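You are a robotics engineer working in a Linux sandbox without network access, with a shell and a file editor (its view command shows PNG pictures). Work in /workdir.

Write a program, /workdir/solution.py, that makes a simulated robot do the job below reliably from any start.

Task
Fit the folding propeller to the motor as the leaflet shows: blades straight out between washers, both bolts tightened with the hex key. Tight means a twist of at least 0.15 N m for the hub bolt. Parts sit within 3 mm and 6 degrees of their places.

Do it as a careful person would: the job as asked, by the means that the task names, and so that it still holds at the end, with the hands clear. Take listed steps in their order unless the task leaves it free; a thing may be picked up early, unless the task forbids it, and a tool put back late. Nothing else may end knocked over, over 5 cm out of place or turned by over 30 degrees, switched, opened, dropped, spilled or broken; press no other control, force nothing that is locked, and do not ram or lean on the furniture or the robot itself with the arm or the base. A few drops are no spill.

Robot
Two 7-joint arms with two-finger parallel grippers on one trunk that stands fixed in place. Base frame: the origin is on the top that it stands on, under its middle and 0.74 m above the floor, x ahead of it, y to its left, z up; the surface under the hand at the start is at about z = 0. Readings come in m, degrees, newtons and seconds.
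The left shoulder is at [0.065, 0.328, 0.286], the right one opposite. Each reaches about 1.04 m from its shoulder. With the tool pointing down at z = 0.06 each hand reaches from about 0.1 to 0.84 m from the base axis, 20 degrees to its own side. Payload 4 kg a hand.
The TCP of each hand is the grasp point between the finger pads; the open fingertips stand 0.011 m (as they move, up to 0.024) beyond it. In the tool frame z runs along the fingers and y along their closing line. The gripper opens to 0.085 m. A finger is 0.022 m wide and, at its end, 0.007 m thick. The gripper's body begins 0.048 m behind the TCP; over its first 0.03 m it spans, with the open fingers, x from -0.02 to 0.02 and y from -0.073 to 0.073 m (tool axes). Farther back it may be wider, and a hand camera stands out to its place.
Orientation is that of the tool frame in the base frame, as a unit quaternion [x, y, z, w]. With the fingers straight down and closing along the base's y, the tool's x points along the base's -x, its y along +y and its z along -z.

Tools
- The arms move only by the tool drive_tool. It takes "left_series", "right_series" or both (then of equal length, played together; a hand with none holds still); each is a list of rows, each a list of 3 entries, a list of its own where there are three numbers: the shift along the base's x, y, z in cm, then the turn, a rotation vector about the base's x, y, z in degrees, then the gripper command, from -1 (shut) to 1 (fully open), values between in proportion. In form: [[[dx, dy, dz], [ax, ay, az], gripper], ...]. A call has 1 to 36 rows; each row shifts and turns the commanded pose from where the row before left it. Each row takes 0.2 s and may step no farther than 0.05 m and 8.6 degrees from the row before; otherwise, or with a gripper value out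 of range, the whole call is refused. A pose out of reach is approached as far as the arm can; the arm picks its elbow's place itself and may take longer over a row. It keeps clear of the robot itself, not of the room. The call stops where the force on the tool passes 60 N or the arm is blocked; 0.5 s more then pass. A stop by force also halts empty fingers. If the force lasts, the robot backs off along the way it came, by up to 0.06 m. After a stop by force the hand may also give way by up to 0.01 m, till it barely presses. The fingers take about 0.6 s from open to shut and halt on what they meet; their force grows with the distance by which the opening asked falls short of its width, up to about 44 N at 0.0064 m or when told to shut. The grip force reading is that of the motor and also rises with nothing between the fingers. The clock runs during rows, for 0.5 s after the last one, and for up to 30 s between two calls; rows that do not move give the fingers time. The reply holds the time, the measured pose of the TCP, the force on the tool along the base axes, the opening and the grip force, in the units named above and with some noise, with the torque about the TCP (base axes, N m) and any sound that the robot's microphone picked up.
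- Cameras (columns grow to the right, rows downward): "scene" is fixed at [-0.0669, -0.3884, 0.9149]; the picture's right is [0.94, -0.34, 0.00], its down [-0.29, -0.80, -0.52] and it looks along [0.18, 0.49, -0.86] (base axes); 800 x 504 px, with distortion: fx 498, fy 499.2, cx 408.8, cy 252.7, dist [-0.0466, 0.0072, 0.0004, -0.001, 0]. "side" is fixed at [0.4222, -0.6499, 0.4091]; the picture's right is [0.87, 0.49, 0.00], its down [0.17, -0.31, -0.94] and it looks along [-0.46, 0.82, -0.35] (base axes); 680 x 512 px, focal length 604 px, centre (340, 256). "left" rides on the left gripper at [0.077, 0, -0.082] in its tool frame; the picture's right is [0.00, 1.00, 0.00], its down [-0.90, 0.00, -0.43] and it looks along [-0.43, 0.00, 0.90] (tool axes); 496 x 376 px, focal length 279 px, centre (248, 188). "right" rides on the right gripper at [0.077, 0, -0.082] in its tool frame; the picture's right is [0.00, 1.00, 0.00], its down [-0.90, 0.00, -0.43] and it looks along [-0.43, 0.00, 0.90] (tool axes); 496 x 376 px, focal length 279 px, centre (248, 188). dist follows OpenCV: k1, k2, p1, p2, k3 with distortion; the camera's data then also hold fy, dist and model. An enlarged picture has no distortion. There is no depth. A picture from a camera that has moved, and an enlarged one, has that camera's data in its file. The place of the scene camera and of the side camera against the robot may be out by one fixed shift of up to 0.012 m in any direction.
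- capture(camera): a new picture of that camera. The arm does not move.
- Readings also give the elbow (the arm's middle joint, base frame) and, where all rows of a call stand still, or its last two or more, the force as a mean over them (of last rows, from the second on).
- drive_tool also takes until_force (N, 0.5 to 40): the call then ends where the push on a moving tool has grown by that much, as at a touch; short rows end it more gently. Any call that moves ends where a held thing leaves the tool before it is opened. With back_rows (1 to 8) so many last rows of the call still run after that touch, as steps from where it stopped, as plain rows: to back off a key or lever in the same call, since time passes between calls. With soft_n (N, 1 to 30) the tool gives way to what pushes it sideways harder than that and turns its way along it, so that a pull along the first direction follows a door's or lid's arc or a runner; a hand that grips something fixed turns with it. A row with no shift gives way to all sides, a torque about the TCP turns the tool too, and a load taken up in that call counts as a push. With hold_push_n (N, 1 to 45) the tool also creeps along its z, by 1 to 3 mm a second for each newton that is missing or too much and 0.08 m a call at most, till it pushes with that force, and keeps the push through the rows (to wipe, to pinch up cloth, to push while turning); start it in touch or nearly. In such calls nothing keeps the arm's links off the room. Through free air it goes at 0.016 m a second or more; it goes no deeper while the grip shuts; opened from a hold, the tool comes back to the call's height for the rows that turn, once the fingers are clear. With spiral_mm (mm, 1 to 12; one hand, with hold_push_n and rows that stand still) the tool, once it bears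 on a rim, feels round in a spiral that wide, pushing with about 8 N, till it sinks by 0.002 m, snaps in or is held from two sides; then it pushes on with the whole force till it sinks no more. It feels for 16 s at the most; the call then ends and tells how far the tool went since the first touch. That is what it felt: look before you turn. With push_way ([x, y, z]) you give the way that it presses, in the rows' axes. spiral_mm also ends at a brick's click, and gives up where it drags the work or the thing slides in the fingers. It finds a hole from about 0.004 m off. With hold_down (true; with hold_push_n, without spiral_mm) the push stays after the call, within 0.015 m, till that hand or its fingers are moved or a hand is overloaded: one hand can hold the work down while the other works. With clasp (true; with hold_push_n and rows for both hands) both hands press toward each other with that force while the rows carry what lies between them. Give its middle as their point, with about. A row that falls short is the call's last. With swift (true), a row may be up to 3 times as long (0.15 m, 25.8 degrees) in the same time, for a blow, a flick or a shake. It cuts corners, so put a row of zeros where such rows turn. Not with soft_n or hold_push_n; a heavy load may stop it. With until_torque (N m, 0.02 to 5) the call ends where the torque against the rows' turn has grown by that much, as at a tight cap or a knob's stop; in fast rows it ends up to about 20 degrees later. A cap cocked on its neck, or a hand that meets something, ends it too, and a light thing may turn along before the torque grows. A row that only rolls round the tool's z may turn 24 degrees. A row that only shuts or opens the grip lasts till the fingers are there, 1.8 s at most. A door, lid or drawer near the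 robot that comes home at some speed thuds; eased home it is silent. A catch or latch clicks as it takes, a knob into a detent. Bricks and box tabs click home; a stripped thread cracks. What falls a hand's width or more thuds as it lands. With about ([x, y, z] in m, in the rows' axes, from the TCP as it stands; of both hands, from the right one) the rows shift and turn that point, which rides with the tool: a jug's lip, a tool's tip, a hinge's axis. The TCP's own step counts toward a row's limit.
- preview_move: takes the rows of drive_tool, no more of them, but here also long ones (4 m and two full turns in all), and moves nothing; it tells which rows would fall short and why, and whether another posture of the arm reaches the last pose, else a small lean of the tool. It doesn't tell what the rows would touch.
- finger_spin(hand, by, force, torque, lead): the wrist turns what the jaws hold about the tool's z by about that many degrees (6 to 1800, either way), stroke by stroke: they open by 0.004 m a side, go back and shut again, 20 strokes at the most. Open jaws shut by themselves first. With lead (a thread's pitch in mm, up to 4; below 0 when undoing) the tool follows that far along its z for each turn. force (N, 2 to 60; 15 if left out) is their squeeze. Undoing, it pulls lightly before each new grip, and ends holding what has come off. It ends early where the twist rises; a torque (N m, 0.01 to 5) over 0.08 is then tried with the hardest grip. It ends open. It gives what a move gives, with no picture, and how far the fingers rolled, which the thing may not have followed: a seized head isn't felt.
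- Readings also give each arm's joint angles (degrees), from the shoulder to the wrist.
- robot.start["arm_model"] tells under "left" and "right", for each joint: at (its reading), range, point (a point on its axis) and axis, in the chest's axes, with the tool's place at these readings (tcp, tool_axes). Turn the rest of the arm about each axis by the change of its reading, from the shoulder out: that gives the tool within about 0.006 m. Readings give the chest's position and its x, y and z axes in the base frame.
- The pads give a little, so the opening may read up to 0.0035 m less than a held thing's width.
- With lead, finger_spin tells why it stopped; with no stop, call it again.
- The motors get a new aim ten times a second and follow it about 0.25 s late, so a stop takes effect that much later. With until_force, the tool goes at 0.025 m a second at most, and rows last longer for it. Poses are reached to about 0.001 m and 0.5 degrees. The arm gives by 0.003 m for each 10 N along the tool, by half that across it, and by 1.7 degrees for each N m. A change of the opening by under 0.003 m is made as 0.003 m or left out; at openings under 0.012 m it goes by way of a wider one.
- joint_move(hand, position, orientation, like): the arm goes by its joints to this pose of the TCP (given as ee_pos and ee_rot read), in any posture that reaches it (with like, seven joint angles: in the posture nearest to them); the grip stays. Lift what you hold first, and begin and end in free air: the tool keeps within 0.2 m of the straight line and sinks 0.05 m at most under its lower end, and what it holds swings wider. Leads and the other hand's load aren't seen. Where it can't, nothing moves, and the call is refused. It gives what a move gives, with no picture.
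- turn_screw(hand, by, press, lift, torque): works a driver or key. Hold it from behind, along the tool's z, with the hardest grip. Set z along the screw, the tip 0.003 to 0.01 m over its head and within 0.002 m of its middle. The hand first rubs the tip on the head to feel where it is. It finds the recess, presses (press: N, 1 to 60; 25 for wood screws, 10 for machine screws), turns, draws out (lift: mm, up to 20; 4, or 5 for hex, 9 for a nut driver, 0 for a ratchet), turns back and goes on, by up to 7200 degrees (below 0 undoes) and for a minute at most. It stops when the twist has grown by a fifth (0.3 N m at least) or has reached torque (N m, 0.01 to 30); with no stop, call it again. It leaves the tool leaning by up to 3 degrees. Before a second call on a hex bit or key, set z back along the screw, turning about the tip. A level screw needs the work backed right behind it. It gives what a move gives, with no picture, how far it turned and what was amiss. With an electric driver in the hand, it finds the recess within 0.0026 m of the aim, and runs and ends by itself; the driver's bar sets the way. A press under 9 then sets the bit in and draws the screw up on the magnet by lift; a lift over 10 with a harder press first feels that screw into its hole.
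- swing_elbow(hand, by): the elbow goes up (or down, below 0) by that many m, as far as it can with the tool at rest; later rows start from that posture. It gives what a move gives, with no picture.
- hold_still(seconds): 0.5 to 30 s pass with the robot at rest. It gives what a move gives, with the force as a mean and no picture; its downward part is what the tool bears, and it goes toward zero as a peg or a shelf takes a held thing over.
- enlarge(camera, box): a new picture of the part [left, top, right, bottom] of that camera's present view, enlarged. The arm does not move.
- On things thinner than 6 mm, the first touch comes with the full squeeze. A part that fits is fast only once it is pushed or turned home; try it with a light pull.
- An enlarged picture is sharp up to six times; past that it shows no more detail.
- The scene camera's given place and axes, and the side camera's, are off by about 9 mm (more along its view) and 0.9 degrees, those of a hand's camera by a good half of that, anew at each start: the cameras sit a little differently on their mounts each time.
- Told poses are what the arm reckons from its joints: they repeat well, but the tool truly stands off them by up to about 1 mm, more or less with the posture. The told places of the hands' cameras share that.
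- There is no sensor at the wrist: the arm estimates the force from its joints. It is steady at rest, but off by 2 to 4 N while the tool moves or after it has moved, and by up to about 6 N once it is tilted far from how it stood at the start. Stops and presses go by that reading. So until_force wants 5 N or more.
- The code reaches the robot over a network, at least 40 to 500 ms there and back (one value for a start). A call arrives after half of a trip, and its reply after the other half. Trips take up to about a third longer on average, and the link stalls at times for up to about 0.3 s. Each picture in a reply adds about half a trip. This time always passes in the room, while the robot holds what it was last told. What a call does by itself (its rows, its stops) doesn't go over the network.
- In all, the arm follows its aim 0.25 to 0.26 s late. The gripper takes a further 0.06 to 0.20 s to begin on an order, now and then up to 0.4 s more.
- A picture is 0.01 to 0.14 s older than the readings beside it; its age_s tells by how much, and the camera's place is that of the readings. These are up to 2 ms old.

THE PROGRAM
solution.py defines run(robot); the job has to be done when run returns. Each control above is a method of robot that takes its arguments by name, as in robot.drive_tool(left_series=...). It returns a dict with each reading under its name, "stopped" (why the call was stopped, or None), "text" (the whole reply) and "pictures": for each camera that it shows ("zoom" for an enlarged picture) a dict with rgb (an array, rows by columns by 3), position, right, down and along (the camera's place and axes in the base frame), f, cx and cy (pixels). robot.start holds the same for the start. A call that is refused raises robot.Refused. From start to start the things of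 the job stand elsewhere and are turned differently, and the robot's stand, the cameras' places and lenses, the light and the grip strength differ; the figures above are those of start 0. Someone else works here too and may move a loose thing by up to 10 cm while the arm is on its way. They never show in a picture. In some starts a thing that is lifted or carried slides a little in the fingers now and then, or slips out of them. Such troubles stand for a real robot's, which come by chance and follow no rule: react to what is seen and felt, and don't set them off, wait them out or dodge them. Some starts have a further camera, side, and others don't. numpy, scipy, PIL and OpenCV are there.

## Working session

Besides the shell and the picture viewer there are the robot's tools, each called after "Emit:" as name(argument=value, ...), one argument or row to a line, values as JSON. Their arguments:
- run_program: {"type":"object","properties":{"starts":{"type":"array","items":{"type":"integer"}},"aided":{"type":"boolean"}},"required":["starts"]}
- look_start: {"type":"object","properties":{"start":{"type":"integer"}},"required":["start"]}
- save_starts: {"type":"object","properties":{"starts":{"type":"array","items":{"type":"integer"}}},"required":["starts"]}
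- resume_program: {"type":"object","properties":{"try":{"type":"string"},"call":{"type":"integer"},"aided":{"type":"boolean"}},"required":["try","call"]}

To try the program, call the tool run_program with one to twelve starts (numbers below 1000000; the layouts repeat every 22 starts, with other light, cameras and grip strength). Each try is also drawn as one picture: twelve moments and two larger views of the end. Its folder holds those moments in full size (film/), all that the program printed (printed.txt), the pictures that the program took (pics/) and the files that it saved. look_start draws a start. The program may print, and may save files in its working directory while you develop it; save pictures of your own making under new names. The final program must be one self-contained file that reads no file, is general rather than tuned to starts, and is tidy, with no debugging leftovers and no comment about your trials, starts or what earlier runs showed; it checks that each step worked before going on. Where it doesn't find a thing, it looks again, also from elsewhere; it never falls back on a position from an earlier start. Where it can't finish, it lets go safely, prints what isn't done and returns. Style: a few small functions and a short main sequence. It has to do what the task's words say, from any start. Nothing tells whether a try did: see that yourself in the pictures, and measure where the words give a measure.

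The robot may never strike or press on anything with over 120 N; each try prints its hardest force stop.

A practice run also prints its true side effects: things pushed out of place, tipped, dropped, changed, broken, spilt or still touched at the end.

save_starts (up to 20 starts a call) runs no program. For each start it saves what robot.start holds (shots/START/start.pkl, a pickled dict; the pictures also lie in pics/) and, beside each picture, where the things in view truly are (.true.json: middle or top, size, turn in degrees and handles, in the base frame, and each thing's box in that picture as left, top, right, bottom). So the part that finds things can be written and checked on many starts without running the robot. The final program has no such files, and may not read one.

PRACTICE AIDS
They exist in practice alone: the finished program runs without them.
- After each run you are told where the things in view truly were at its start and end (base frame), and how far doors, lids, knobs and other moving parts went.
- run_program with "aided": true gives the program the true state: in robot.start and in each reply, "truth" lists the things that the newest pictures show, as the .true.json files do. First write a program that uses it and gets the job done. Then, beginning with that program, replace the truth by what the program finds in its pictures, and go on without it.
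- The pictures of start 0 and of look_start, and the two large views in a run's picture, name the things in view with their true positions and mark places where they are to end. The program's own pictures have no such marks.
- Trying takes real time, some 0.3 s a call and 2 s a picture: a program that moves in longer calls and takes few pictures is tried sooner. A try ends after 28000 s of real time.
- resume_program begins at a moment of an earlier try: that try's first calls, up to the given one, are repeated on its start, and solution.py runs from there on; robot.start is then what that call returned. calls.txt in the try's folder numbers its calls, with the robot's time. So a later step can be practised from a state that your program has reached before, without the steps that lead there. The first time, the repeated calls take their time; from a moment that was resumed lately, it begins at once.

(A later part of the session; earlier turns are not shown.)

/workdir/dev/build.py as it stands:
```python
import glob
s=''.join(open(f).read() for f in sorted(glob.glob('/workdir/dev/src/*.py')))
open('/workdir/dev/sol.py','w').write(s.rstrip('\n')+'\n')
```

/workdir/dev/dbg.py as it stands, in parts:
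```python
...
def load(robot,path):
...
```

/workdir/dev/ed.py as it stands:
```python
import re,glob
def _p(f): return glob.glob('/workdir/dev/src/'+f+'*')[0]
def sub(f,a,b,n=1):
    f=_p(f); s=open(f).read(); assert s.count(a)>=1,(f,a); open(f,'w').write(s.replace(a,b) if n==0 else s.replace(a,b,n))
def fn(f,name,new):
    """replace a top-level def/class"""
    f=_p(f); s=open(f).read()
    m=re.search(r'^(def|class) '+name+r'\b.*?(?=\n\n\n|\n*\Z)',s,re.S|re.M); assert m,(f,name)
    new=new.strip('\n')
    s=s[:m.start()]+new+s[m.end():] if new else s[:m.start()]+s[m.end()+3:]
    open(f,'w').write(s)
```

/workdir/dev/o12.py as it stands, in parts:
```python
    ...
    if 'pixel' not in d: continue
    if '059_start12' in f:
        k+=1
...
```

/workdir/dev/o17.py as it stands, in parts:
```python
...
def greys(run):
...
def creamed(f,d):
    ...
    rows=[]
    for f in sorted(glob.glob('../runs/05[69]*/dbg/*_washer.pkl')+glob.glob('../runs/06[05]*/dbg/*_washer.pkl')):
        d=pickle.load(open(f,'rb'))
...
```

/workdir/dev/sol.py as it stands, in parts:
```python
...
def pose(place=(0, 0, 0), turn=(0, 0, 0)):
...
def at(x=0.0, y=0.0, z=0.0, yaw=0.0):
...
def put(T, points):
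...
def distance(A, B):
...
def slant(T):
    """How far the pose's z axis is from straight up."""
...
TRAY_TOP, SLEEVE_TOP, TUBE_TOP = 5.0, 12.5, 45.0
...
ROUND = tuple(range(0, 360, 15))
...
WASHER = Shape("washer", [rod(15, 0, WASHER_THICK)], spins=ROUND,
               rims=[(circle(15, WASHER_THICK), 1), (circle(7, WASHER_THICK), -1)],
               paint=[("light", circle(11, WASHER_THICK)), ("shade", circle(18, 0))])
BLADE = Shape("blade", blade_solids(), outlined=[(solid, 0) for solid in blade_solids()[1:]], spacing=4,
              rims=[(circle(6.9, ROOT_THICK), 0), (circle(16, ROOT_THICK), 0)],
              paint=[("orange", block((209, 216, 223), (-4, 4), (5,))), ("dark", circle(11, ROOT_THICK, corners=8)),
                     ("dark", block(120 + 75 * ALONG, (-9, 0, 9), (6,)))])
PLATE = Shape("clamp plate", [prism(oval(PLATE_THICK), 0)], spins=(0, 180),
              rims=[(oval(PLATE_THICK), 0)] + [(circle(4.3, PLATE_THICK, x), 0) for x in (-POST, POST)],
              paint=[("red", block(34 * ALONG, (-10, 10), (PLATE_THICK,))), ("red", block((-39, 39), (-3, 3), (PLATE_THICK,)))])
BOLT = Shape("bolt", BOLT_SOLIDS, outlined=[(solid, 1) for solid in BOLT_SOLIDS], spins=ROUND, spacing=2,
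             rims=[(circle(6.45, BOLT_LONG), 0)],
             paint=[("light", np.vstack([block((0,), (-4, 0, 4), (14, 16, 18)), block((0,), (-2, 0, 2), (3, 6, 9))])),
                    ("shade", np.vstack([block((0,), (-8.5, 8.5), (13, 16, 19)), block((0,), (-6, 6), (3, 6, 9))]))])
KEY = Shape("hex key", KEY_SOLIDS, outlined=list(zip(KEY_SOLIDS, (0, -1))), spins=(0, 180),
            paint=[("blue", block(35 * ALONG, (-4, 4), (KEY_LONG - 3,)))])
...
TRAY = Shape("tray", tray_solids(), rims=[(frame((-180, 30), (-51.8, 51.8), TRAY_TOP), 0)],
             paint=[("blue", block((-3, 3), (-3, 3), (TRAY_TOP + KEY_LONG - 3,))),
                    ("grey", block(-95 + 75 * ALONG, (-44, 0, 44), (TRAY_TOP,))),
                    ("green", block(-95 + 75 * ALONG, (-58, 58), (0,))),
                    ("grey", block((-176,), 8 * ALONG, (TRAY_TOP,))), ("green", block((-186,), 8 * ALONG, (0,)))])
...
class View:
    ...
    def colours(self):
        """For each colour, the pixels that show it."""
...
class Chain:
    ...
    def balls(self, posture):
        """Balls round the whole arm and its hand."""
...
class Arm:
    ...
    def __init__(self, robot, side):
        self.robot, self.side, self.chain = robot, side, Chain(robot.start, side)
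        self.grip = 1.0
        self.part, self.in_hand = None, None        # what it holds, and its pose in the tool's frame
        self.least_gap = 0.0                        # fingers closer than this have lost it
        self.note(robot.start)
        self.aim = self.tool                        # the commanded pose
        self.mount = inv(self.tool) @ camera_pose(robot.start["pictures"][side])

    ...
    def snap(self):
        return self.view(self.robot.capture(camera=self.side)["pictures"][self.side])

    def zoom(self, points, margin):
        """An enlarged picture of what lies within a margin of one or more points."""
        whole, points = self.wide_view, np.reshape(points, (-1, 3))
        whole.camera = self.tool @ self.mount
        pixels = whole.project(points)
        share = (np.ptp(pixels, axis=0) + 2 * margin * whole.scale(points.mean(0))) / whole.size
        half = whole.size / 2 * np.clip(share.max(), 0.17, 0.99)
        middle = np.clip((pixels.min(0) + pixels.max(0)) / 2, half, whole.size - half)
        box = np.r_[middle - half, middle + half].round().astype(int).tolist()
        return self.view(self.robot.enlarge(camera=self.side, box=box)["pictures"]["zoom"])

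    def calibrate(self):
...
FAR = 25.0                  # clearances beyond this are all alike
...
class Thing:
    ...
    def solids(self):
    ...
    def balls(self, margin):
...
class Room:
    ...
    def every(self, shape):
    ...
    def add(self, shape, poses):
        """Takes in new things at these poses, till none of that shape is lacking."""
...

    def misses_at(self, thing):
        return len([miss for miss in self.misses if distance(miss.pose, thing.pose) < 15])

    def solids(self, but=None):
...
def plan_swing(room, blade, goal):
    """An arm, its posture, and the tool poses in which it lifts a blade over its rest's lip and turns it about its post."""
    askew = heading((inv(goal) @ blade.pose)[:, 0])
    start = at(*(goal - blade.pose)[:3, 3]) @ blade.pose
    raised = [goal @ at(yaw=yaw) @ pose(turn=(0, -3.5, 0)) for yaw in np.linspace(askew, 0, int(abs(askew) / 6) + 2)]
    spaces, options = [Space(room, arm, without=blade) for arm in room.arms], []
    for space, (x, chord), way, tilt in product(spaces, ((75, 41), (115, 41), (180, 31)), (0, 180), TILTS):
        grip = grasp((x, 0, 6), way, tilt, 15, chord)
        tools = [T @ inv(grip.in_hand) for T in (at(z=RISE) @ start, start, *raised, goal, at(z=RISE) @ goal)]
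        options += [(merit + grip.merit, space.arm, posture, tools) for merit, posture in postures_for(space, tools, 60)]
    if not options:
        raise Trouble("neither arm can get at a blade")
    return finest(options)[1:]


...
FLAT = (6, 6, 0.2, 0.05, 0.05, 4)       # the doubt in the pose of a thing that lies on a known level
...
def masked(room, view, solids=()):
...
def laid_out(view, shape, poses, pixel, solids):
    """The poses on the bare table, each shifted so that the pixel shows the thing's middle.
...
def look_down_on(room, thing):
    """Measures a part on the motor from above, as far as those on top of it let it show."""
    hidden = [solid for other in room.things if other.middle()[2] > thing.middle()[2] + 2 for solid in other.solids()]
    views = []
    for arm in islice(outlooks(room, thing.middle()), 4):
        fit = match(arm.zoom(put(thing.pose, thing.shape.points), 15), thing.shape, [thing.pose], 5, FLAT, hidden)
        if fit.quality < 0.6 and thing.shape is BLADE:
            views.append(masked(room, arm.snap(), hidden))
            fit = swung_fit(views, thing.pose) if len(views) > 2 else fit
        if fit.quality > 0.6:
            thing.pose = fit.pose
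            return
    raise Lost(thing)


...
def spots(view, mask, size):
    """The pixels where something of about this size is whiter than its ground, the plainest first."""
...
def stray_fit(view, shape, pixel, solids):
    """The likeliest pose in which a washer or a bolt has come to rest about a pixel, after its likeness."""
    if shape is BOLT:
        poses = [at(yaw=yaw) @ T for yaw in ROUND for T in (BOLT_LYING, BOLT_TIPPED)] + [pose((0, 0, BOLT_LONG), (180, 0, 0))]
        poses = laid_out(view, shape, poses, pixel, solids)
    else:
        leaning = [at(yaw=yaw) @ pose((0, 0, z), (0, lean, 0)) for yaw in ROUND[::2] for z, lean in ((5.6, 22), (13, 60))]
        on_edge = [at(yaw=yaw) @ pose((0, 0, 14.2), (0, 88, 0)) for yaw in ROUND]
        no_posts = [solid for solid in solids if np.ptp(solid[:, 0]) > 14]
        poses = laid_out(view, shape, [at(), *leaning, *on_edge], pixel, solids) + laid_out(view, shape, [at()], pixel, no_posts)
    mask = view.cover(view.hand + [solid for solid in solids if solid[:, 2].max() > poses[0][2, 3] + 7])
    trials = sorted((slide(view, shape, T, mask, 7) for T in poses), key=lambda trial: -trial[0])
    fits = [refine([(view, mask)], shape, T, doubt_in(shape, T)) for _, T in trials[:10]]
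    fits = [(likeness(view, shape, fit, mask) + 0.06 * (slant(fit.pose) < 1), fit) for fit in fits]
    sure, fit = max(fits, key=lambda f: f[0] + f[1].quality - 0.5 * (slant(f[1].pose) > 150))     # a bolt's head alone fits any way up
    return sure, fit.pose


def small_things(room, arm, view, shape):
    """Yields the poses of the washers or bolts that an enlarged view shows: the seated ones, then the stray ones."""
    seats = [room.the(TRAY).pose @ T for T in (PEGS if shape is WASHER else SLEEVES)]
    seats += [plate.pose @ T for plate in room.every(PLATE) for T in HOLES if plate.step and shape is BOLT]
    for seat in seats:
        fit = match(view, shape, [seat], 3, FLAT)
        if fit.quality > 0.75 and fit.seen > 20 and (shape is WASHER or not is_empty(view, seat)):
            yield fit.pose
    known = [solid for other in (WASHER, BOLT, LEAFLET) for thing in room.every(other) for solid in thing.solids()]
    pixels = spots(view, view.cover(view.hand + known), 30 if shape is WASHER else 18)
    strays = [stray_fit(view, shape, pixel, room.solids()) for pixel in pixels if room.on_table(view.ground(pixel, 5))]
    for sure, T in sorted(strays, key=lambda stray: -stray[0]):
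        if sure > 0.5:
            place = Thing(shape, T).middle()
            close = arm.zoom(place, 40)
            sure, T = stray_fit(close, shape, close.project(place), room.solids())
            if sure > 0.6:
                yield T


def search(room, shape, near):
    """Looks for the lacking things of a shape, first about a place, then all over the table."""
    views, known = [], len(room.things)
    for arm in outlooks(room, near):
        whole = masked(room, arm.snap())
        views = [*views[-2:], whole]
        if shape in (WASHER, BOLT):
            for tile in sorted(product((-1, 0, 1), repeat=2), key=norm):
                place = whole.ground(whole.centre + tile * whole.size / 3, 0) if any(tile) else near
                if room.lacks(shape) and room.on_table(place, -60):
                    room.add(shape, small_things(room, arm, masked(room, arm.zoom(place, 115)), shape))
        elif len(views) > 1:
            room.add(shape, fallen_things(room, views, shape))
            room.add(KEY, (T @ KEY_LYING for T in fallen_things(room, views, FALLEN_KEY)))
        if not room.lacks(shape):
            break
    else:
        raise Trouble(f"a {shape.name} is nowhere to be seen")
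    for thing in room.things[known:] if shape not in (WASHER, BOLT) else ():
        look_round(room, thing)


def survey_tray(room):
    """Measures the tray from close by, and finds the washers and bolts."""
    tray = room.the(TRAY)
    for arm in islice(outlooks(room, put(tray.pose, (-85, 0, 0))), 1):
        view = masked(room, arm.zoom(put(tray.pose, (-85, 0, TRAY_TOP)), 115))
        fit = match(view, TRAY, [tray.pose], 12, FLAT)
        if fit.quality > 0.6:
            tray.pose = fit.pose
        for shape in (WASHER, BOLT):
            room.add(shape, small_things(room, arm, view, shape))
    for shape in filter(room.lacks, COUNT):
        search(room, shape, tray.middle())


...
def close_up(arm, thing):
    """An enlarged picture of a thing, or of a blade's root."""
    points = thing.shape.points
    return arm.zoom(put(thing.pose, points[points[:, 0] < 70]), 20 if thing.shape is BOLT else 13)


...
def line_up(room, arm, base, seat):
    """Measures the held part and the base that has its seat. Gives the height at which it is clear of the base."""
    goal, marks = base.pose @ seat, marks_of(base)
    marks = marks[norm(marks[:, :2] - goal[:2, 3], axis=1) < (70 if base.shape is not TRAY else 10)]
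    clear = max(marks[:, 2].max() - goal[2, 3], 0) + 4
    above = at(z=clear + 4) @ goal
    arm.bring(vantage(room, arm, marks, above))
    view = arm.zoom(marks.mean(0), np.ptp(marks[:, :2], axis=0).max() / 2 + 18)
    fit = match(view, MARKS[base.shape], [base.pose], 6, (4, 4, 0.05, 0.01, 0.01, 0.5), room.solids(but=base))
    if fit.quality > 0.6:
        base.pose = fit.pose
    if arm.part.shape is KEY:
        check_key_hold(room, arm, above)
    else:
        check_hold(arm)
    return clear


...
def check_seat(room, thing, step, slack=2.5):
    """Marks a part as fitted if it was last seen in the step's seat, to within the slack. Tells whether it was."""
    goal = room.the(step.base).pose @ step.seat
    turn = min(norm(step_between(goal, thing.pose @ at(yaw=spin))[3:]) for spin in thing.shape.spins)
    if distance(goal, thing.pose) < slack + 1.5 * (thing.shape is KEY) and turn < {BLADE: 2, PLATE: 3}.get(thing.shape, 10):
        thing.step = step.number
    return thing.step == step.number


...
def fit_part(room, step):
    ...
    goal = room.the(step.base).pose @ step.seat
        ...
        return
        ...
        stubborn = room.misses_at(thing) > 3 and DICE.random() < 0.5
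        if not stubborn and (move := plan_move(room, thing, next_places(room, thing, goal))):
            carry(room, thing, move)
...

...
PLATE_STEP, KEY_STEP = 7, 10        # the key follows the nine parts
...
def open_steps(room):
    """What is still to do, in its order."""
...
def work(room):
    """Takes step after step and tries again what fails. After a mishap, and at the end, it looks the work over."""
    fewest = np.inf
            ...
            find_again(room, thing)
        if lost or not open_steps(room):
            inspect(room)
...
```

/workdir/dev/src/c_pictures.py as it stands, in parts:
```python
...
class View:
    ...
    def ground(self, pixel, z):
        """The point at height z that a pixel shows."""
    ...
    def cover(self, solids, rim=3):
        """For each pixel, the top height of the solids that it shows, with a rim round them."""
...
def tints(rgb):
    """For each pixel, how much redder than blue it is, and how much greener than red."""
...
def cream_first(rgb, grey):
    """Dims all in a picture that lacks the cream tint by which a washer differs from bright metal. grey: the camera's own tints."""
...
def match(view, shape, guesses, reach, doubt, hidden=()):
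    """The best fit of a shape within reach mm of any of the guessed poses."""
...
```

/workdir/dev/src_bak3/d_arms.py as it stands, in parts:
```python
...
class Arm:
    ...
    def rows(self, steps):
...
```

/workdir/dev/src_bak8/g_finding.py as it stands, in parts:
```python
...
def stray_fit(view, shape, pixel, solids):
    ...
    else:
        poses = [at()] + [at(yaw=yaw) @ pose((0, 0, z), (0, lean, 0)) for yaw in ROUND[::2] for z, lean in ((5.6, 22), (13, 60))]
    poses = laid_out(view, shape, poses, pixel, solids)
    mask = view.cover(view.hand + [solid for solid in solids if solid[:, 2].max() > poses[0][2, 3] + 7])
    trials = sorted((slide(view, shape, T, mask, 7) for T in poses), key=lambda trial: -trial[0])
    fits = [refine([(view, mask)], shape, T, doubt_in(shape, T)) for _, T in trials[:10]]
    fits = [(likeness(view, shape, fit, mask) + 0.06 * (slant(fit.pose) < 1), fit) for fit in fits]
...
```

View /tmp/a.png

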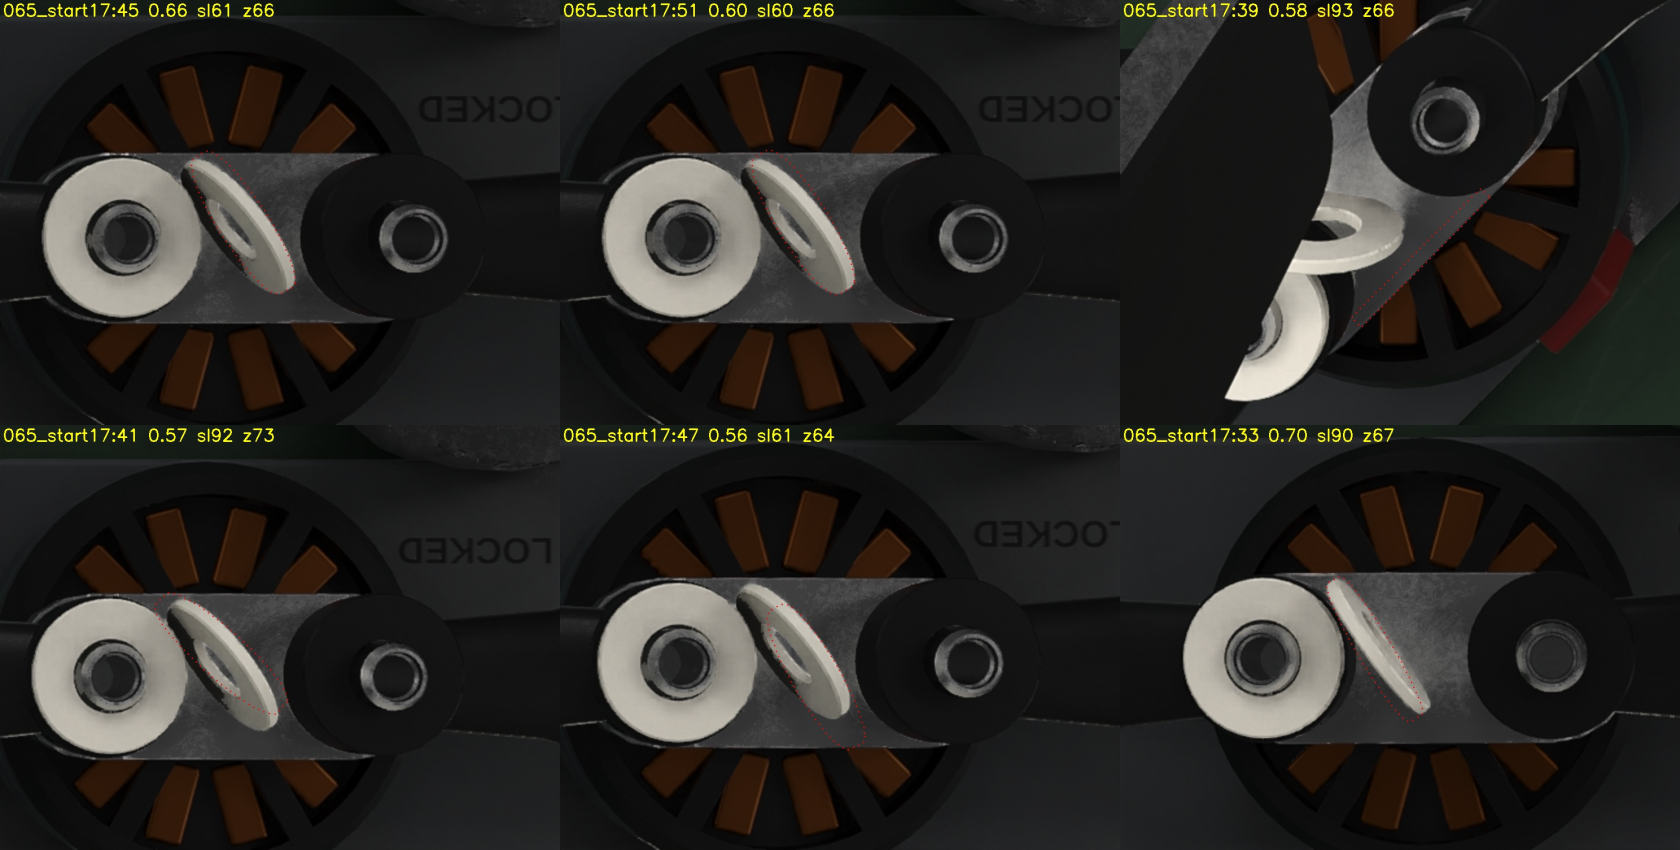

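```bash
cd /workdir/dev; cat > e_tmp.py <<'EOF'
from ed import *
fn('c_','cream_first','''def cream_first(rgb, grey):
    """Dims all in a picture that lacks the cream tint by which a washer differs from bright metal. grey: the camera's own tints."""
    warm, green = np.moveaxis(tints(rgb) - grey, 2, 0)
    cream = np.interp(warm, (0.02, 0.055, 0.15, 0.2), (0, 1, 1, 0)) * np.interp(green, (-0.09, -0.06, 0.02, 0.05), (0, 1, 1, 0))
    return np.uint8(rgb * (0.4 + 0.6 * cream * (rgb.max(2) > 60))[..., None])
''')
EOF
python3 e_tmp.py; python3 build.py; python3 o17.py; cat > o18.py <<'EOF'
from o17 import *
import time
seen=set(); rows=[]; k=0
for f in sorted(glob.glob('../runs/05[69]*/dbg/*_washer.pkl')+glob.glob('../runs/06[05]*/dbg/*_washer.pkl')):
    d=pickle.load(open(f,'rb'))
    if 'pixel' not in d or not d['truth']: continue
    key=d['view']['rgb'][::16,::16].tobytes()
    if key in seen: continue
    seen.add(key)
    if '059_start12' in f:
        k+=1
        if k%4: continue
    v=creamed(f,d)
    flat=[s for s in d['solids'] if abs(np.ptp(s[:,0])-30)<.3 and np.ptp(s[:,2])<3]
    leaf=[s for s in d['solids'] if s[:,2].max()>200]
    ts=[t for t in d['truth'] if 'washer' in t['name'] and 'carton' not in t['name'] and all(norm(s.mean(0)-1000*np.array(t['centre']))>4 for s in flat)]
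    if '065_start16' in f: ts=[t for t in d['truth'] if 'washer' in t['name'] and t['centre'][2]>.04]
    res=[]
    for p in spots(v,v.cover(v.hand+flat+leaf),30)[:3]:
        if not 0<v.ground(p,5)[0]<400: continue
        sure,T=stray_fit(v,WASHER,p,d['solids'])
        e,t=min([(norm(put(T,(0,0,1.25))-1000*np.array(t['centre'])),min(t['tilt'],180-t['tilt'])) for t in ts],default=(99,0))
        res.append((sure,e,t,slant(T)))
    if res: rows.append((f[8:-11],v.focal,*max(res),max([r[0] for r in res if r[1]>30],default=0)))
for r in rows:
    if r[3]>2.5 or r[2]<.7 or r[4]>10 or r[6]>.5: 
        if r[2]>.45 or r[3]<30: print('%s f%.0f sure %.2f err %.1f true %.0f got %.0f false %.2f'%r)
print(len(rows))
EOF
python3 o18.py
```

```text
174 median q [0.99 1.   0.06]
056_start7/dbg/038 z64 q 0.31 -> 0.24 moved 0.7
059_start10/dbg/041 z52 q 0.66 -> 0.91 moved 0.5
060_start16/dbg/017 z52 q 0.71 -> 0.99 moved 0.2
060_start18/dbg/017 z52 q 0.71 -> 0.98 moved 0.0
065_start16/dbg/013 z52 q 0.46 -> 0.99 moved 0.9
065_start17/dbg/031 z64 q 0.25 -> 0.23 moved 0.0Traceback (most recent call last):
  File "/workdir/dev/o18.py", line 19, in <module>
    for p in spots(v,v.cover(v.hand+flat+leaf),30)[:3]:
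             ~~~~~^^^^^^^^^^^^^^^^^^^^^^^^^^^^^^^^
  File "/workdir/dev/sol.py", line 1388, in spots
    odd = cv2.subtract(white, cv2.medianBlur(white, 2 * int(1.2 * span) + 1)).astype(np.float32)
                              ~~~~~~~~~~~~~~^^^^^^^^^^^^^^^^^^^^^^^^^^^^^^^^
cv2.error: OpenCV(4.12.0) /io/opencv/modules/imgproc/src/median_blur.simd.hpp:242: error: (-215:Assertion failed) k < 16 in function 'medianBlur_8u_O1'
```

```bash
cd /workdir/dev; sed -i 's/v.cover(v.hand+flat+leaf),30)/v.cover(v.hand+flat+leaf),min(30,100\/v.scale(v.ground(v.centre,0))))/' o18.py; python3 o18.py
```

```text
056_start2/dbg/008 f482 sure 1.09 err 1.0 true 22 got 20 false 0.35
056_start2/dbg/009 f1355 sure 0.93 err 2.1 true 22 got 25 false 0.16
056_start2/dbg/036 f1292 sure 0.97 err 1.1 true 22 got 60 false 0.00
056_start2/dbg/037 f1292 sure 0.92 err 1.1 true 22 got 16 false 0.00
056_start7/dbg/019 f464 sure 1.02 err 3.6 true 39 got 36 false 0.30
056_start7/dbg/020 f1355 sure 1.02 err 2.5 true 39 got 40 false 0.13
056_start7/dbg/045 f1164 sure 0.67 err 0.9 true 39 got 51 false 0.07
059_start10/dbg/023 f480 sure 1.19 err 0.9 true 0 got 0 false 0.52
059_start10/dbg/029 f480 sure 1.19 err 1.2 true 0 got 0 false 0.53
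059_start10/dbg/031 f482 sure 1.19 err 1.0 true 0 got 0 false 0.54
059_start12/dbg/098 f521 sure 0.50 err 294.3 true 69 got 21 false 0.50
059_start12/dbg/1036 f490 sure 0.80 err 7.5 true 69 got 20 false 0.23
059_start12/dbg/1045 f522 sure 0.72 err 9.1 true 69 got 65 false 0.37
059_start12/dbg/1053 f525 sure 0.67 err 1.8 true 69 got 21 false 0.41
059_start12/dbg/106 f524 sure 0.53 err 294.1 true 69 got 21 false 0.53
059_start12/dbg/1104 f1262 sure 0.50 err 6.6 true 69 got 69 false 0.00
059_start12/dbg/1161 f1455 sure 0.62 err 7.1 true 69 got 21 false 0.20
059_start12/dbg/150 f1397 sure 0.84 err 3.4 true 16 got 12 false 0.11
059_start12/dbg/160 f1245 sure 0.88 err 7.5 true 69 got 65 false 0.04
059_start12/dbg/217 f1455 sure 0.59 err 6.5 true 69 got 21 false 0.19
059_start12/dbg/225 f1455 sure 0.61 err 6.0 true 69 got 21 false 0.14
059_start12/dbg/233 f1455 sure 0.78 err 1.2 true 69 got 64 false 0.17
059_start12/dbg/330 f504 sure 0.74 err 7.8 true 69 got 21 false 0.37
059_start12/dbg/338 f524 sure 0.53 err 7.9 true 69 got 23 false 0.38
059_start12/dbg/346 f525 sure 0.54 err 2.0 true 69 got 26 false 0.33
059_start12/dbg/394 f765 sure 0.81 err 4.4 true 69 got 15 false 0.46
059_start12/dbg/447 f1440 sure 0.77 err 2.1 true 69 got 64 false 0.19
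059_start12/dbg/455 f1435 sure 0.77 err 1.6 true 69 got 64 false 0.18
059_start12/dbg/463 f1410 sure 0.59 err 6.1 true 69 got 22 false 0.23
059_start12/dbg/563 f501 sure 0.77 err 6.6 true 69 got 21 false 0.32
059_start12/dbg/570 f524 sure 0.63 err 7.1 true 69 got 21 false 0.33
059_start12/dbg/577 f527 sure 0.57 err 7.3 true 69 got 21 false 0.43
059_start12/dbg/632 f1256 sure 0.86 err 7.3 true 69 got 64 false 0.00
059_start12/dbg/689 f1435 sure 0.80 err 2.1 true 69 got 65 false 0.20
059_start12/dbg/697 f1435 sure 0.79 err 2.2 true 69 got 64 false 0.19
059_start12/dbg/705 f1455 sure 0.61 err 6.0 true 69 got 22 false 0.16
059_start12/dbg/796 f504 sure 0.76 err 6.7 true 69 got 21 false 0.31
059_start12/dbg/804 f524 sure 0.64 err 8.1 true 69 got 65 false 0.39
059_start12/dbg/812 f525 sure 0.59 err 1.7 true 69 got 26 false 0.39
059_start12/dbg/864 f1212 sure 0.88 err 7.0 true 69 got 65 false 0.05
059_start12/dbg/919 f1425 sure 0.82 err 2.6 true 69 got 65 false 0.16
059_start12/dbg/926 f1425 sure 0.71 err 1.3 true 69 got 64 false 0.23
059_start12/dbg/933 f1435 sure 0.70 err 2.9 true 69 got 23 false 0.16
059_start8/dbg/015 f331 sure 1.19 err 0.6 true 0 got 0 false 0.56
060_start13/dbg/022 f366 sure 1.12 err 1.2 true 22 got 21 false 0.46
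060_start13/dbg/023 f1355 sure 0.97 err 1.4 true 22 got 22 false 0.08
065_start13/dbg/018 f326 sure 1.19 err 1.4 true 0 got 0 false 0.59
065_start13/dbg/026 f365 sure 0.65 err 114.9 true 85 got 22 false 0.65
065_start13/dbg/028 f487 sure 0.56 err 115.4 true 85 got 22 false 0.56
065_start13/dbg/030 f492 sure 0.48 err 117.1 true 85 got 21 false 0.48
065_start13/dbg/032 f487 sure 0.61 err 115.1 true 85 got 22 false 0.61
065_start13/dbg/039 f487 sure 0.62 err 118.1 true 85 got 60 false 0.62
065_start13/dbg/044 f401 sure 0.52 err 163.5 true 85 got 58 false 0.52
065_start13/dbg/050 f525 sure 0.55 err 116.0 true 85 got 20 false 0.55
065_start13/dbg/056 f523 sure 0.55 err 116.3 true 85 got 19 false 0.55
065_start13/dbg/057 f1223 sure 0.46 err 116.4 true 85 got 16 false 0.46
065_start13/dbg/068 f398 sure 0.55 err 138.5 true 85 got 71 false 0.55
065_start13/dbg/103 f812 sure 0.47 err 172.4 true 85 got 19 false 0.47
065_start16/dbg/018 f1190 sure 0.66 err 2.1 true 0 got 8 false 0.25
065_start16/dbg/021 f1204 sure 0.89 err 4.2 true 0 got 9 false 0.05
065_start16/dbg/022 f1190 sure 0.78 err 8.5 true 0 got 19 false 0.12
065_start16/dbg/023 f362 sure 0.76 err 7.0 true 0 got 26 false 0.46
065_start17/dbg/032 f382 sure 0.61 err 14.6 true 90 got 59 false 0.26
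065_start17/dbg/033 f1103 sure 0.47 err 3.4 true 90 got 61 false 0.08
065_start17/dbg/034 f490 sure 0.53 err 13.2 true 90 got 59 false 0.22
065_start17/dbg/035 f1091 sure 0.45 err 13.4 true 90 got 61 false 0.13
065_start17/dbg/036 f490 sure 0.52 err 7.6 true 90 got 55 false 0.35
065_start17/dbg/037 f1103 sure 0.39 err 3.4 true 90 got 61 false 0.07
065_start17/dbg/038 f522 sure 0.64 err 15.2 true 90 got 75 false 0.25
065_start17/dbg/039 f1190 sure 0.31 err 5.8 true 90 got 18 false 0.11
065_start17/dbg/040 f417 sure 0.96 err 1.9 true 90 got 90 false 0.30
065_start17/dbg/041 f1161 sure 0.53 err 1.8 true 90 got 90 false 0.26
065_start17/dbg/044 f524 sure 0.91 err 2.6 true 90 got 91 false 0.10
065_start17/dbg/045 f1190 sure 0.56 err 1.6 true 90 got 89 false 0.30
065_start17/dbg/046 f525 sure 0.90 err 0.9 true 90 got 58 false 0.20
065_start17/dbg/047 f1190 sure 0.54 err 1.7 true 90 got 89 false 0.27
065_start17/dbg/050 f525 sure 0.91 err 2.5 true 90 got 90 false 0.06
065_start17/dbg/051 f1190 sure 0.59 err 1.6 true 90 got 89 false 0.07
065_start17/dbg/052 f677 sure 0.90 err 4.2 true 90 got 86 false 0.24
065_start17/dbg/053 f1637 sure 0.62 err 1.5 true 90 got 89 false 0.26
065_start17/dbg/064 f781 sure 0.51 err 217.9 true 90 got 62 false 0.51
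065_start17/dbg/068 f703 sure 0.73 err 5.5 true 90 got 20 false 0.24
065_start17/dbg/069 f1637 sure 0.68 err 4.9 true 90 got 24 false 0.17
065_start17/dbg/082 f747 sure 0.70 err 1.9 true 90 got 92 false 0.33
065_start17/dbg/083 f1637 sure 0.54 err 7.6 true 90 got 93 false 0.10
065_start17/dbg/084 f852 sure 0.60 err 2.1 true 90 got 91 false 0.18
065_start17/dbg/085 f1637 sure 0.56 err 8.2 true 90 got 92 false 0.15
141
```

```bash
cd /workdir/dev; cat > o19.py <<'EOF'
from o17 import *
rows=[]
for f in sorted(glob.glob('../runs/05[69]*/dbg/*_washer.pkl')+glob.glob('../runs/06[05]*/dbg/*_washer.pkl')):
    d=pickle.load(open(f,'rb'))
    if 'guesses' not in d or d['hidden'] or d['reach']!=8: continue
    fit=match(creamed(f,d),WASHER,d['guesses'],d['reach'],d['doubt'],d['hidden'])
    rows.append((f[8:-11],d['guesses'][0][2,3],d['fit'][1],fit.quality,distance(fit.pose,d['fit'][0]),slant(d['fit'][0]),slant(fit.pose)))
print(len(rows),'median',np.median([r[2:] for r in rows],axis=0),np.percentile([r[2:] for r in rows],(5,95),axis=0))
for r in rows:
    if min(r[2:4])<.7 or r[4]>.3: print('%s z%.0f q %.2f -> %.2f moved %.1f slant %.1f %.1f'%r)
EOF
python3 o19.py
```

```text
79 median [0.72 0.81 0.04 2.24 2.01] [[0.46 0.72 0.01 0.63 0.63]
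 [0.85 0.92 0.18 5.85 5.39]]
056_start1/dbg/018 z78 q 0.40 -> 0.86 moved 0.0 slant 1.2 2.4
056_start1/dbg/022 z78 q 0.60 -> 0.92 moved 0.0 slant 4.1 3.7
056_start1/dbg/041 z78 q 0.58 -> 0.87 moved 0.1 slant 3.9 5.4
056_start2/dbg/018 z78 q 0.61 -> 0.83 moved 0.1 slant 2.2 2.0
056_start2/dbg/022 z78 q 0.36 -> 0.89 moved 3.7 slant 1.4 0.9
056_start2/dbg/034 z78 q 0.69 -> 0.72 moved 0.0 slant 2.8 2.6
056_start9/dbg/029 z77 q 0.68 -> 0.76 moved 0.0 slant 1.5 1.2
059_start1/dbg/017 z78 q 0.47 -> 0.84 moved 0.0 slant 1.5 2.6
059_start1/dbg/021 z79 q 0.54 -> 0.92 moved 0.1 slant 5.9 2.5
059_start12/dbg/134 z78 q 0.54 -> 0.82 moved 0.2 slant 4.5 1.4
059_start7/dbg/036 z79 q 0.67 -> 0.69 moved 0.0 slant 2.0 2.2
059_start8/dbg/040 z78 q 0.68 -> 0.70 moved 0.0 slant 1.0 0.8
060_start14/dbg/034 z78 q 0.69 -> 0.75 moved 0.1 slant 2.0 2.7
060_start15/dbg/012 z78 q 0.29 -> 0.83 moved 1.4 slant 0.4 3.2
060_start16/dbg/012 z78 q 0.67 -> 0.85 moved 0.2 slant 3.3 0.6
060_start16/dbg/016 z79 q 0.58 -> 0.88 moved 0.1 slant 4.9 3.4
060_start16/dbg/028 z78 q 0.60 -> 0.92 moved 0.1 slant 4.0 1.2
060_start18/dbg/012 z78 q 0.38 -> 0.89 moved 0.0 slant 0.7 2.2
060_start18/dbg/016 z79 q 0.58 -> 0.91 moved 0.1 slant 5.8 2.3
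065_start15/dbg/028 z78 q 0.65 -> 0.73 moved 0.1 slant 1.5 1.5
065_start16/dbg/012 z79 q 0.68 -> 0.82 moved 0.1 slant 5.1 0.2
065_start16/dbg/027 z79 q 0.54 -> 0.97 moved 0.1 slant 0.3 2.0
065_start16/dbg/039 z78 q 0.69 -> 0.78 moved 0.0 slant 1.7 1.7
065_start19/dbg/012 z78 q 0.67 -> 0.81 moved 0.1 slant 1.8 0.8
065_start19/dbg/034 z78 q 0.68 -> 0.79 moved 0.1 slant 2.8 2.4
065_start4/dbg/012 z78 q 0.68 -> 0.92 moved 0.1 slant 3.3 5.4
```

```bash
cd /workdir/dev; cat > e_tmp.py <<'EOF'
from ed import *
sub('d_','''        self.least_gap = 0.0                        # fingers closer than this have lost it
''','''        self.least_gap = 0.0                        # fingers closer than this have lost it
        self.greys = []                             # the tints of grey things in each of the camera's pictures
''')
sub('d_','''        return self.view(self.robot.capture(camera=self.side)["pictures"][self.side])

    def zoom(self, points, margin):
        """An enlarged picture of what lies within a margin of one or more points."""''','''        view = self.view(self.robot.capture(camera=self.side)["pictures"][self.side])
        if (grey := view.colours["grey"] > 0).any():
            self.greys.append(np.percentile(tints(view.rgb)[grey], 35, axis=0))
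        return view

    def zoom(self, points, margin, shape=None):
        """An enlarged picture of what lies within a margin of one or more points, made plain for the shape that is sought."""''')
sub('d_','''        return self.view(self.robot.enlarge(camera=self.side, box=box)["pictures"]["zoom"])
''','''        picture = self.robot.enlarge(camera=self.side, box=box)["pictures"]["zoom"]
        if shape is WASHER:
            picture = {**picture, "rgb": cream_first(picture["rgb"], np.median(self.greys, 0))}
        return self.view(picture)
''')
sub('c_','''    warm, green = np.moveaxis(tints(rgb) - grey, 2, 0)
''','''    warm, green = np.moveaxis(tints(rgb) - grey, 2, 0)
''')
sub('h_',"20 if thing.shape is BOLT else 13)","20 if thing.shape is BOLT else 13, thing.shape)")
sub('g_',"arm.zoom(put(thing.pose, thing.shape.points), 15), thing.shape","arm.zoom(put(thing.pose, thing.shape.points), 15, thing.shape), thing.shape")
sub('g_','''        poses = laid_out(view, shape, poses, pixel, solids)
    else:
        leaning = [at(yaw=yaw) @ pose((0, 0, z), (0, lean, 0)) for yaw in ROUND[::2] for z, lean in ((5.6, 22), (13, 60))]
        on_edge = [at(yaw=yaw) @ pose((0, 0, 14.2), (0, 88, 0)) for yaw in ROUND]
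        no_posts = [solid for solid in solids if np.ptp(solid[:, 0]) > 14]
        poses = laid_out(view, shape, [at(), *leaning, *on_edge], pixel, solids) + laid_out(view, shape, [at()], pixel, no_posts)
''','''    else:
        poses = [at()] + [at(yaw=yaw) @ pose((0, 0, z), (0, lean, 0)) for yaw in ROUND[::2] for z, lean in ((5.6, 22), (13, 60))]
        poses += [at(yaw=yaw) @ pose((0, 0, 14.2), (0, 88, 0)) for yaw in ROUND]
    poses = laid_out(view, shape, poses, pixel, solids)
''')
sub('g_','''            close = arm.zoom(place, 40)
''','''            close = arm.zoom(place, 40, shape)
''')
sub('g_','''            if sure > 0.6:
                yield T''','''            if sure > (0.52 if shape is WASHER else 0.6):
                yield T''')
sub('g_',"masked(room, arm.zoom(place, 115))","masked(room, arm.zoom(place, 115, shape))")
sub('g_','''        view = masked(room, arm.zoom(put(tray.pose, (-85, 0, TRAY_TOP)), 115))
        fit = match(view, TRAY, [tray.pose], 12, FLAT)
        if fit.quality > 0.6:
            tray.pose = fit.pose
        for shape in (WASHER, BOLT):
            room.add(shape, small_things(room, arm, view, shape))
''','''        views = {shape: masked(room, arm.zoom(put(tray.pose, (-85, 0, TRAY_TOP)), 115, shape)) for shape in (WASHER, BOLT)}
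        fit = match(views[BOLT], TRAY, [tray.pose], 12, FLAT)
        if fit.quality > 0.6:
            tray.pose = fit.pose
        for shape, view in views.items():
            room.add(shape, small_things(room, arm, view, shape))
''')
# rig yaw stays as surveyed
sub('h_',"(4, 4, 0.05, 0.01, 0.01, 0.5), room.solids(but=base))","(4, 4, 0.05, 0.01, 0.01, turn), room.solids(but=base))")
sub('h_','''    view = arm.zoom(marks.mean(0), np.ptp(marks[:, :2], axis=0).max() / 2 + 18)
''','''    view = arm.zoom(marks.mean(0), np.ptp(marks[:, :2], axis=0).max() / 2 + 18)
    turn = 0.5 if base.shape is PLATE else 0.01        # the long edges of the others have shown their turn better
''')
# under a blade
sub('e_','''    def misses_at(''','''    def is_under_blade(self, thing):
        """Whether a thing would meet a blade if it were lifted."""
        points, blades = thing.balls(0), np.vstack([blade.balls(0) for blade in self.every(BLADE)])
        return cdist(points[:, :2], blades[blades[:, 2] > points[:, 2].max() + 5, :2]).min(initial=FAR) < 6

    def misses_at(''')
sub('h_',"if not stubborn and (move","if not stubborn and not room.is_under_blade(thing) and (move")
sub('h_','''    if distance(goal, thing.pose) < slack + 1.5 * (thing.shape is KEY) and turn < {BLADE: 2, PLATE: 3}.get(thing.shape, 10):''',
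'''    askew = {BLADE: min(1.2 + room.setbacks / 3, 2.5), PLATE: 3}.get(thing.shape, 10)
    if distance(goal, thing.pose) < slack + 1.5 * (thing.shape is KEY) and turn < askew:''')
sub('f_','''    raised = [goal @ at(yaw=yaw) @ pose(turn=(0, -3.5, 0)) for yaw''','''    lift = 0 if any(bolt.tight for bolt in room.every(BOLT)) else 3.5
    raised = [goal @ at(yaw=yaw) @ pose(turn=(0, -lift, 0)) for yaw''')
sub('j_','''After a mishap, and at the end, it looks the work over."""''','''It looks the work over after a mishap, before the key and at the end."""''')
sub('j_',"if lost or not open_steps(room):","if lost or steps[0].number == KEY_STEP - 1 or not open_steps(room):")
EOF
python3 e_tmp.py; python3 build.py; sed -n '/^def work/,/^def get_ready/p' sol.py; python3 -m pyflakes sol.py 2>/dev/null
```

```text
def work(room):
    """Takes step after step and tries again what fails. It looks the work over after a mishap, before the key and at the end."""
    fewest = np.inf
    while steps := open_steps(room):
        room.setbacks, fewest = room.setbacks + 1 if len(steps) >= fewest else 0, min(fewest, len(steps))
        if room.setbacks > 24:
            raise Trouble(f"it does not work to {steps[0].words}")
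        lost = []
        try:
            steps[0].work(room, steps[0])
        except Lost as trouble:
            lost.append(trouble.thing)
        except Trouble as trouble:
            print(f"Trying again: {trouble}.")
        lost += [let_go(arm) for arm in room.arms if arm.part]
        for thing in lost:
            find_again(room, thing)
        if lost or steps[0].number == KEY_STEP - 1 or not open_steps(room):
            inspect(room)


def get_ready(room):
```

```bash
cd /workdir; python3 dev/build.py; wc -l dev/sol.py dev/src/*.py; cat dev/full.py; cat dev/sk.sh; ls runs | tail -5
```

```text
  2023 dev/sol.py
   168 dev/src/a_geometry.py
   159 dev/src/b_shapes.py
   191 dev/src/c_pictures.py
   216 dev/src/d_arms.py
   159 dev/src/e_room.py
   320 dev/src/f_planning.py
   279 dev/src/g_finding.py
   296 dev/src/h_handling.py
   140 dev/src/i_key.py
    95 dev/src/j_main.py
  4046 total
import sys,os; os.environ['OMP_NUM_THREADS']='1'; sys.path.insert(0,'/workdir/dev')
import sol,dbg,time; dbg.hook()
def run(robot):
    r=dbg.Counting(robot); sol.run(r); print('calls',r.n,'time',r.t,'cpu %.0f'%time.process_time())
#!/bin/bash
# skim of a run
for r in "$@"; do for d in /workdir/runs/$r; do echo "== $d"; python3 - "$d" <<'P'
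import sys,re
out=[];n=0
for l in open(sys.argv[1]+'/trace.txt'):
    l=l.strip()
    if 'STEP' in l: m=re.search(r'STEP (\d+) .* (\d+) t ',l); out.append('S%s:%s'%(m[1],m[2]))
    elif 'REFUSED' in l: out.append('R')
    elif 'tight ' in l: out.append(l.split('] ')[1].strip())
    elif any(w in l for w in ('!!','DROP','found ','drag','out of reach')) or 'STOPPED' in l and 'left the tool' not in l: out.append('\n   '+re.sub(r'\s+',' ',l)[:130]+'\n')
print(re.sub(r'\n\s*\n','\n',' '.join(out)))
P
tail -n 2 $d/printed.txt | cut -c1-250; done; done
065_start15
065_start16
065_start17
065_start19
065_start4
```

```bash
cd /workdir; cat dev/src/j_main.py
```

```text
# ---------------------------------------------------------------- main

Step = namedtuple("Step", "words work number shape base seat")
PLATE_STEP, KEY_STEP = 7, 10        # the key follows the nine parts


def stack():
    """The leaflet's parts in their order: each with the thing that it goes on, and its seat there."""
    z = BAR_TOP
    for shape, thick in ((WASHER, WASHER_THICK), (BLADE, ROOT_THICK), (WASHER, WASHER_THICK)):
        yield from ((shape, RIG, at(yaw=yaw) @ at(POST, 0, z)) for yaw in (0, 180))
        z += thick
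    yield PLATE, RIG, at(z=z)
    yield from ((BOLT, PLATE, hole) for hole in HOLES)


def fittings():
    return [Step(f"fit a {part[0].name}", fit_part, number, *part) for number, part in enumerate(stack(), 1)]


def open_steps(room):
    """What is still to do, in its order."""
    key = (KEY_STEP, KEY, TRAY, room.key_seat)
    steps = [step for step in [*fittings(), Step("put the key in its tube", fit_part, *key)]
             if all(thing.step != step.number for thing in room.things)]
    return steps + [Step("tighten a bolt", key_round, *key)] * (2 - sum(bolt.tight for bolt in room.every(BOLT)))


def find_again(room, thing):
    room.things.remove(thing)
    search(room, thing.shape, thing.middle())


def inspect(room):
    """Looks whether the fitted plate, washers and blades are still in their seats, as far as they lie open."""
    for step in fittings()[PLATE_STEP - 1::-1]:
        for part in [thing for thing in room.things if thing.step == step.number and room.lies_open(thing)]:
            try:
                part.step = None
                look_down_on(room, part)
                check_seat(room, part, step, FROM_AFAR)
            except Lost:
                find_again(room, part)


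def work(room):
    """Takes step after step and tries again what fails. It looks the work over after a mishap, before the key and at the end."""
    fewest = np.inf
    while steps := open_steps(room):
        room.setbacks, fewest = room.setbacks + 1 if len(steps) >= fewest else 0, min(fewest, len(steps))
        if room.setbacks > 24:
            raise Trouble(f"it does not work to {steps[0].words}")
        lost = []
        try:
            steps[0].work(room, steps[0])
        except Lost as trouble:
            lost.append(trouble.thing)
        except Trouble as trouble:
            print(f"Trying again: {trouble}.")
        lost += [let_go(arm) for arm in room.arms if arm.part]
        for thing in lost:
            find_again(room, thing)
        if lost or steps[0].number == KEY_STEP - 1 or not open_steps(room):
            inspect(room)


def get_ready(room):
    for arm in room.arms:
        arm.rise_to(400)
    for arm in room.arms:
        arm.calibrate()
    survey(room)
    survey_tray(room)
    key = room.the(KEY)
    key.step, room.key_seat = KEY_STEP, at(z=TRAY_TOP, yaw=heading((inv(room.the(TRAY).pose) @ key.pose)[:, 0]))


def clear_away(room):
    """Puts down whatever is still in a hand, and parks the arms."""
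    for arm in room.arms:
        if arm.part:
            let_go(arm)
    for arm in room.arms:
        if arm.busy:
            travel(room, arm, PARKED)


def run(robot):
    room = Room(robot)
    try:
        get_ready(room)
        work(room)
    except Trouble as trouble:
        print(f"Stopped: {trouble}. Not done: {', '.join(step.words for step in open_steps(room))}.")
    clear_away(room)
```

```bash
cd /workdir; cp dev/full.py solution.py; cp -r dev/src dev/src_bak9
```

```text
(no output)
```

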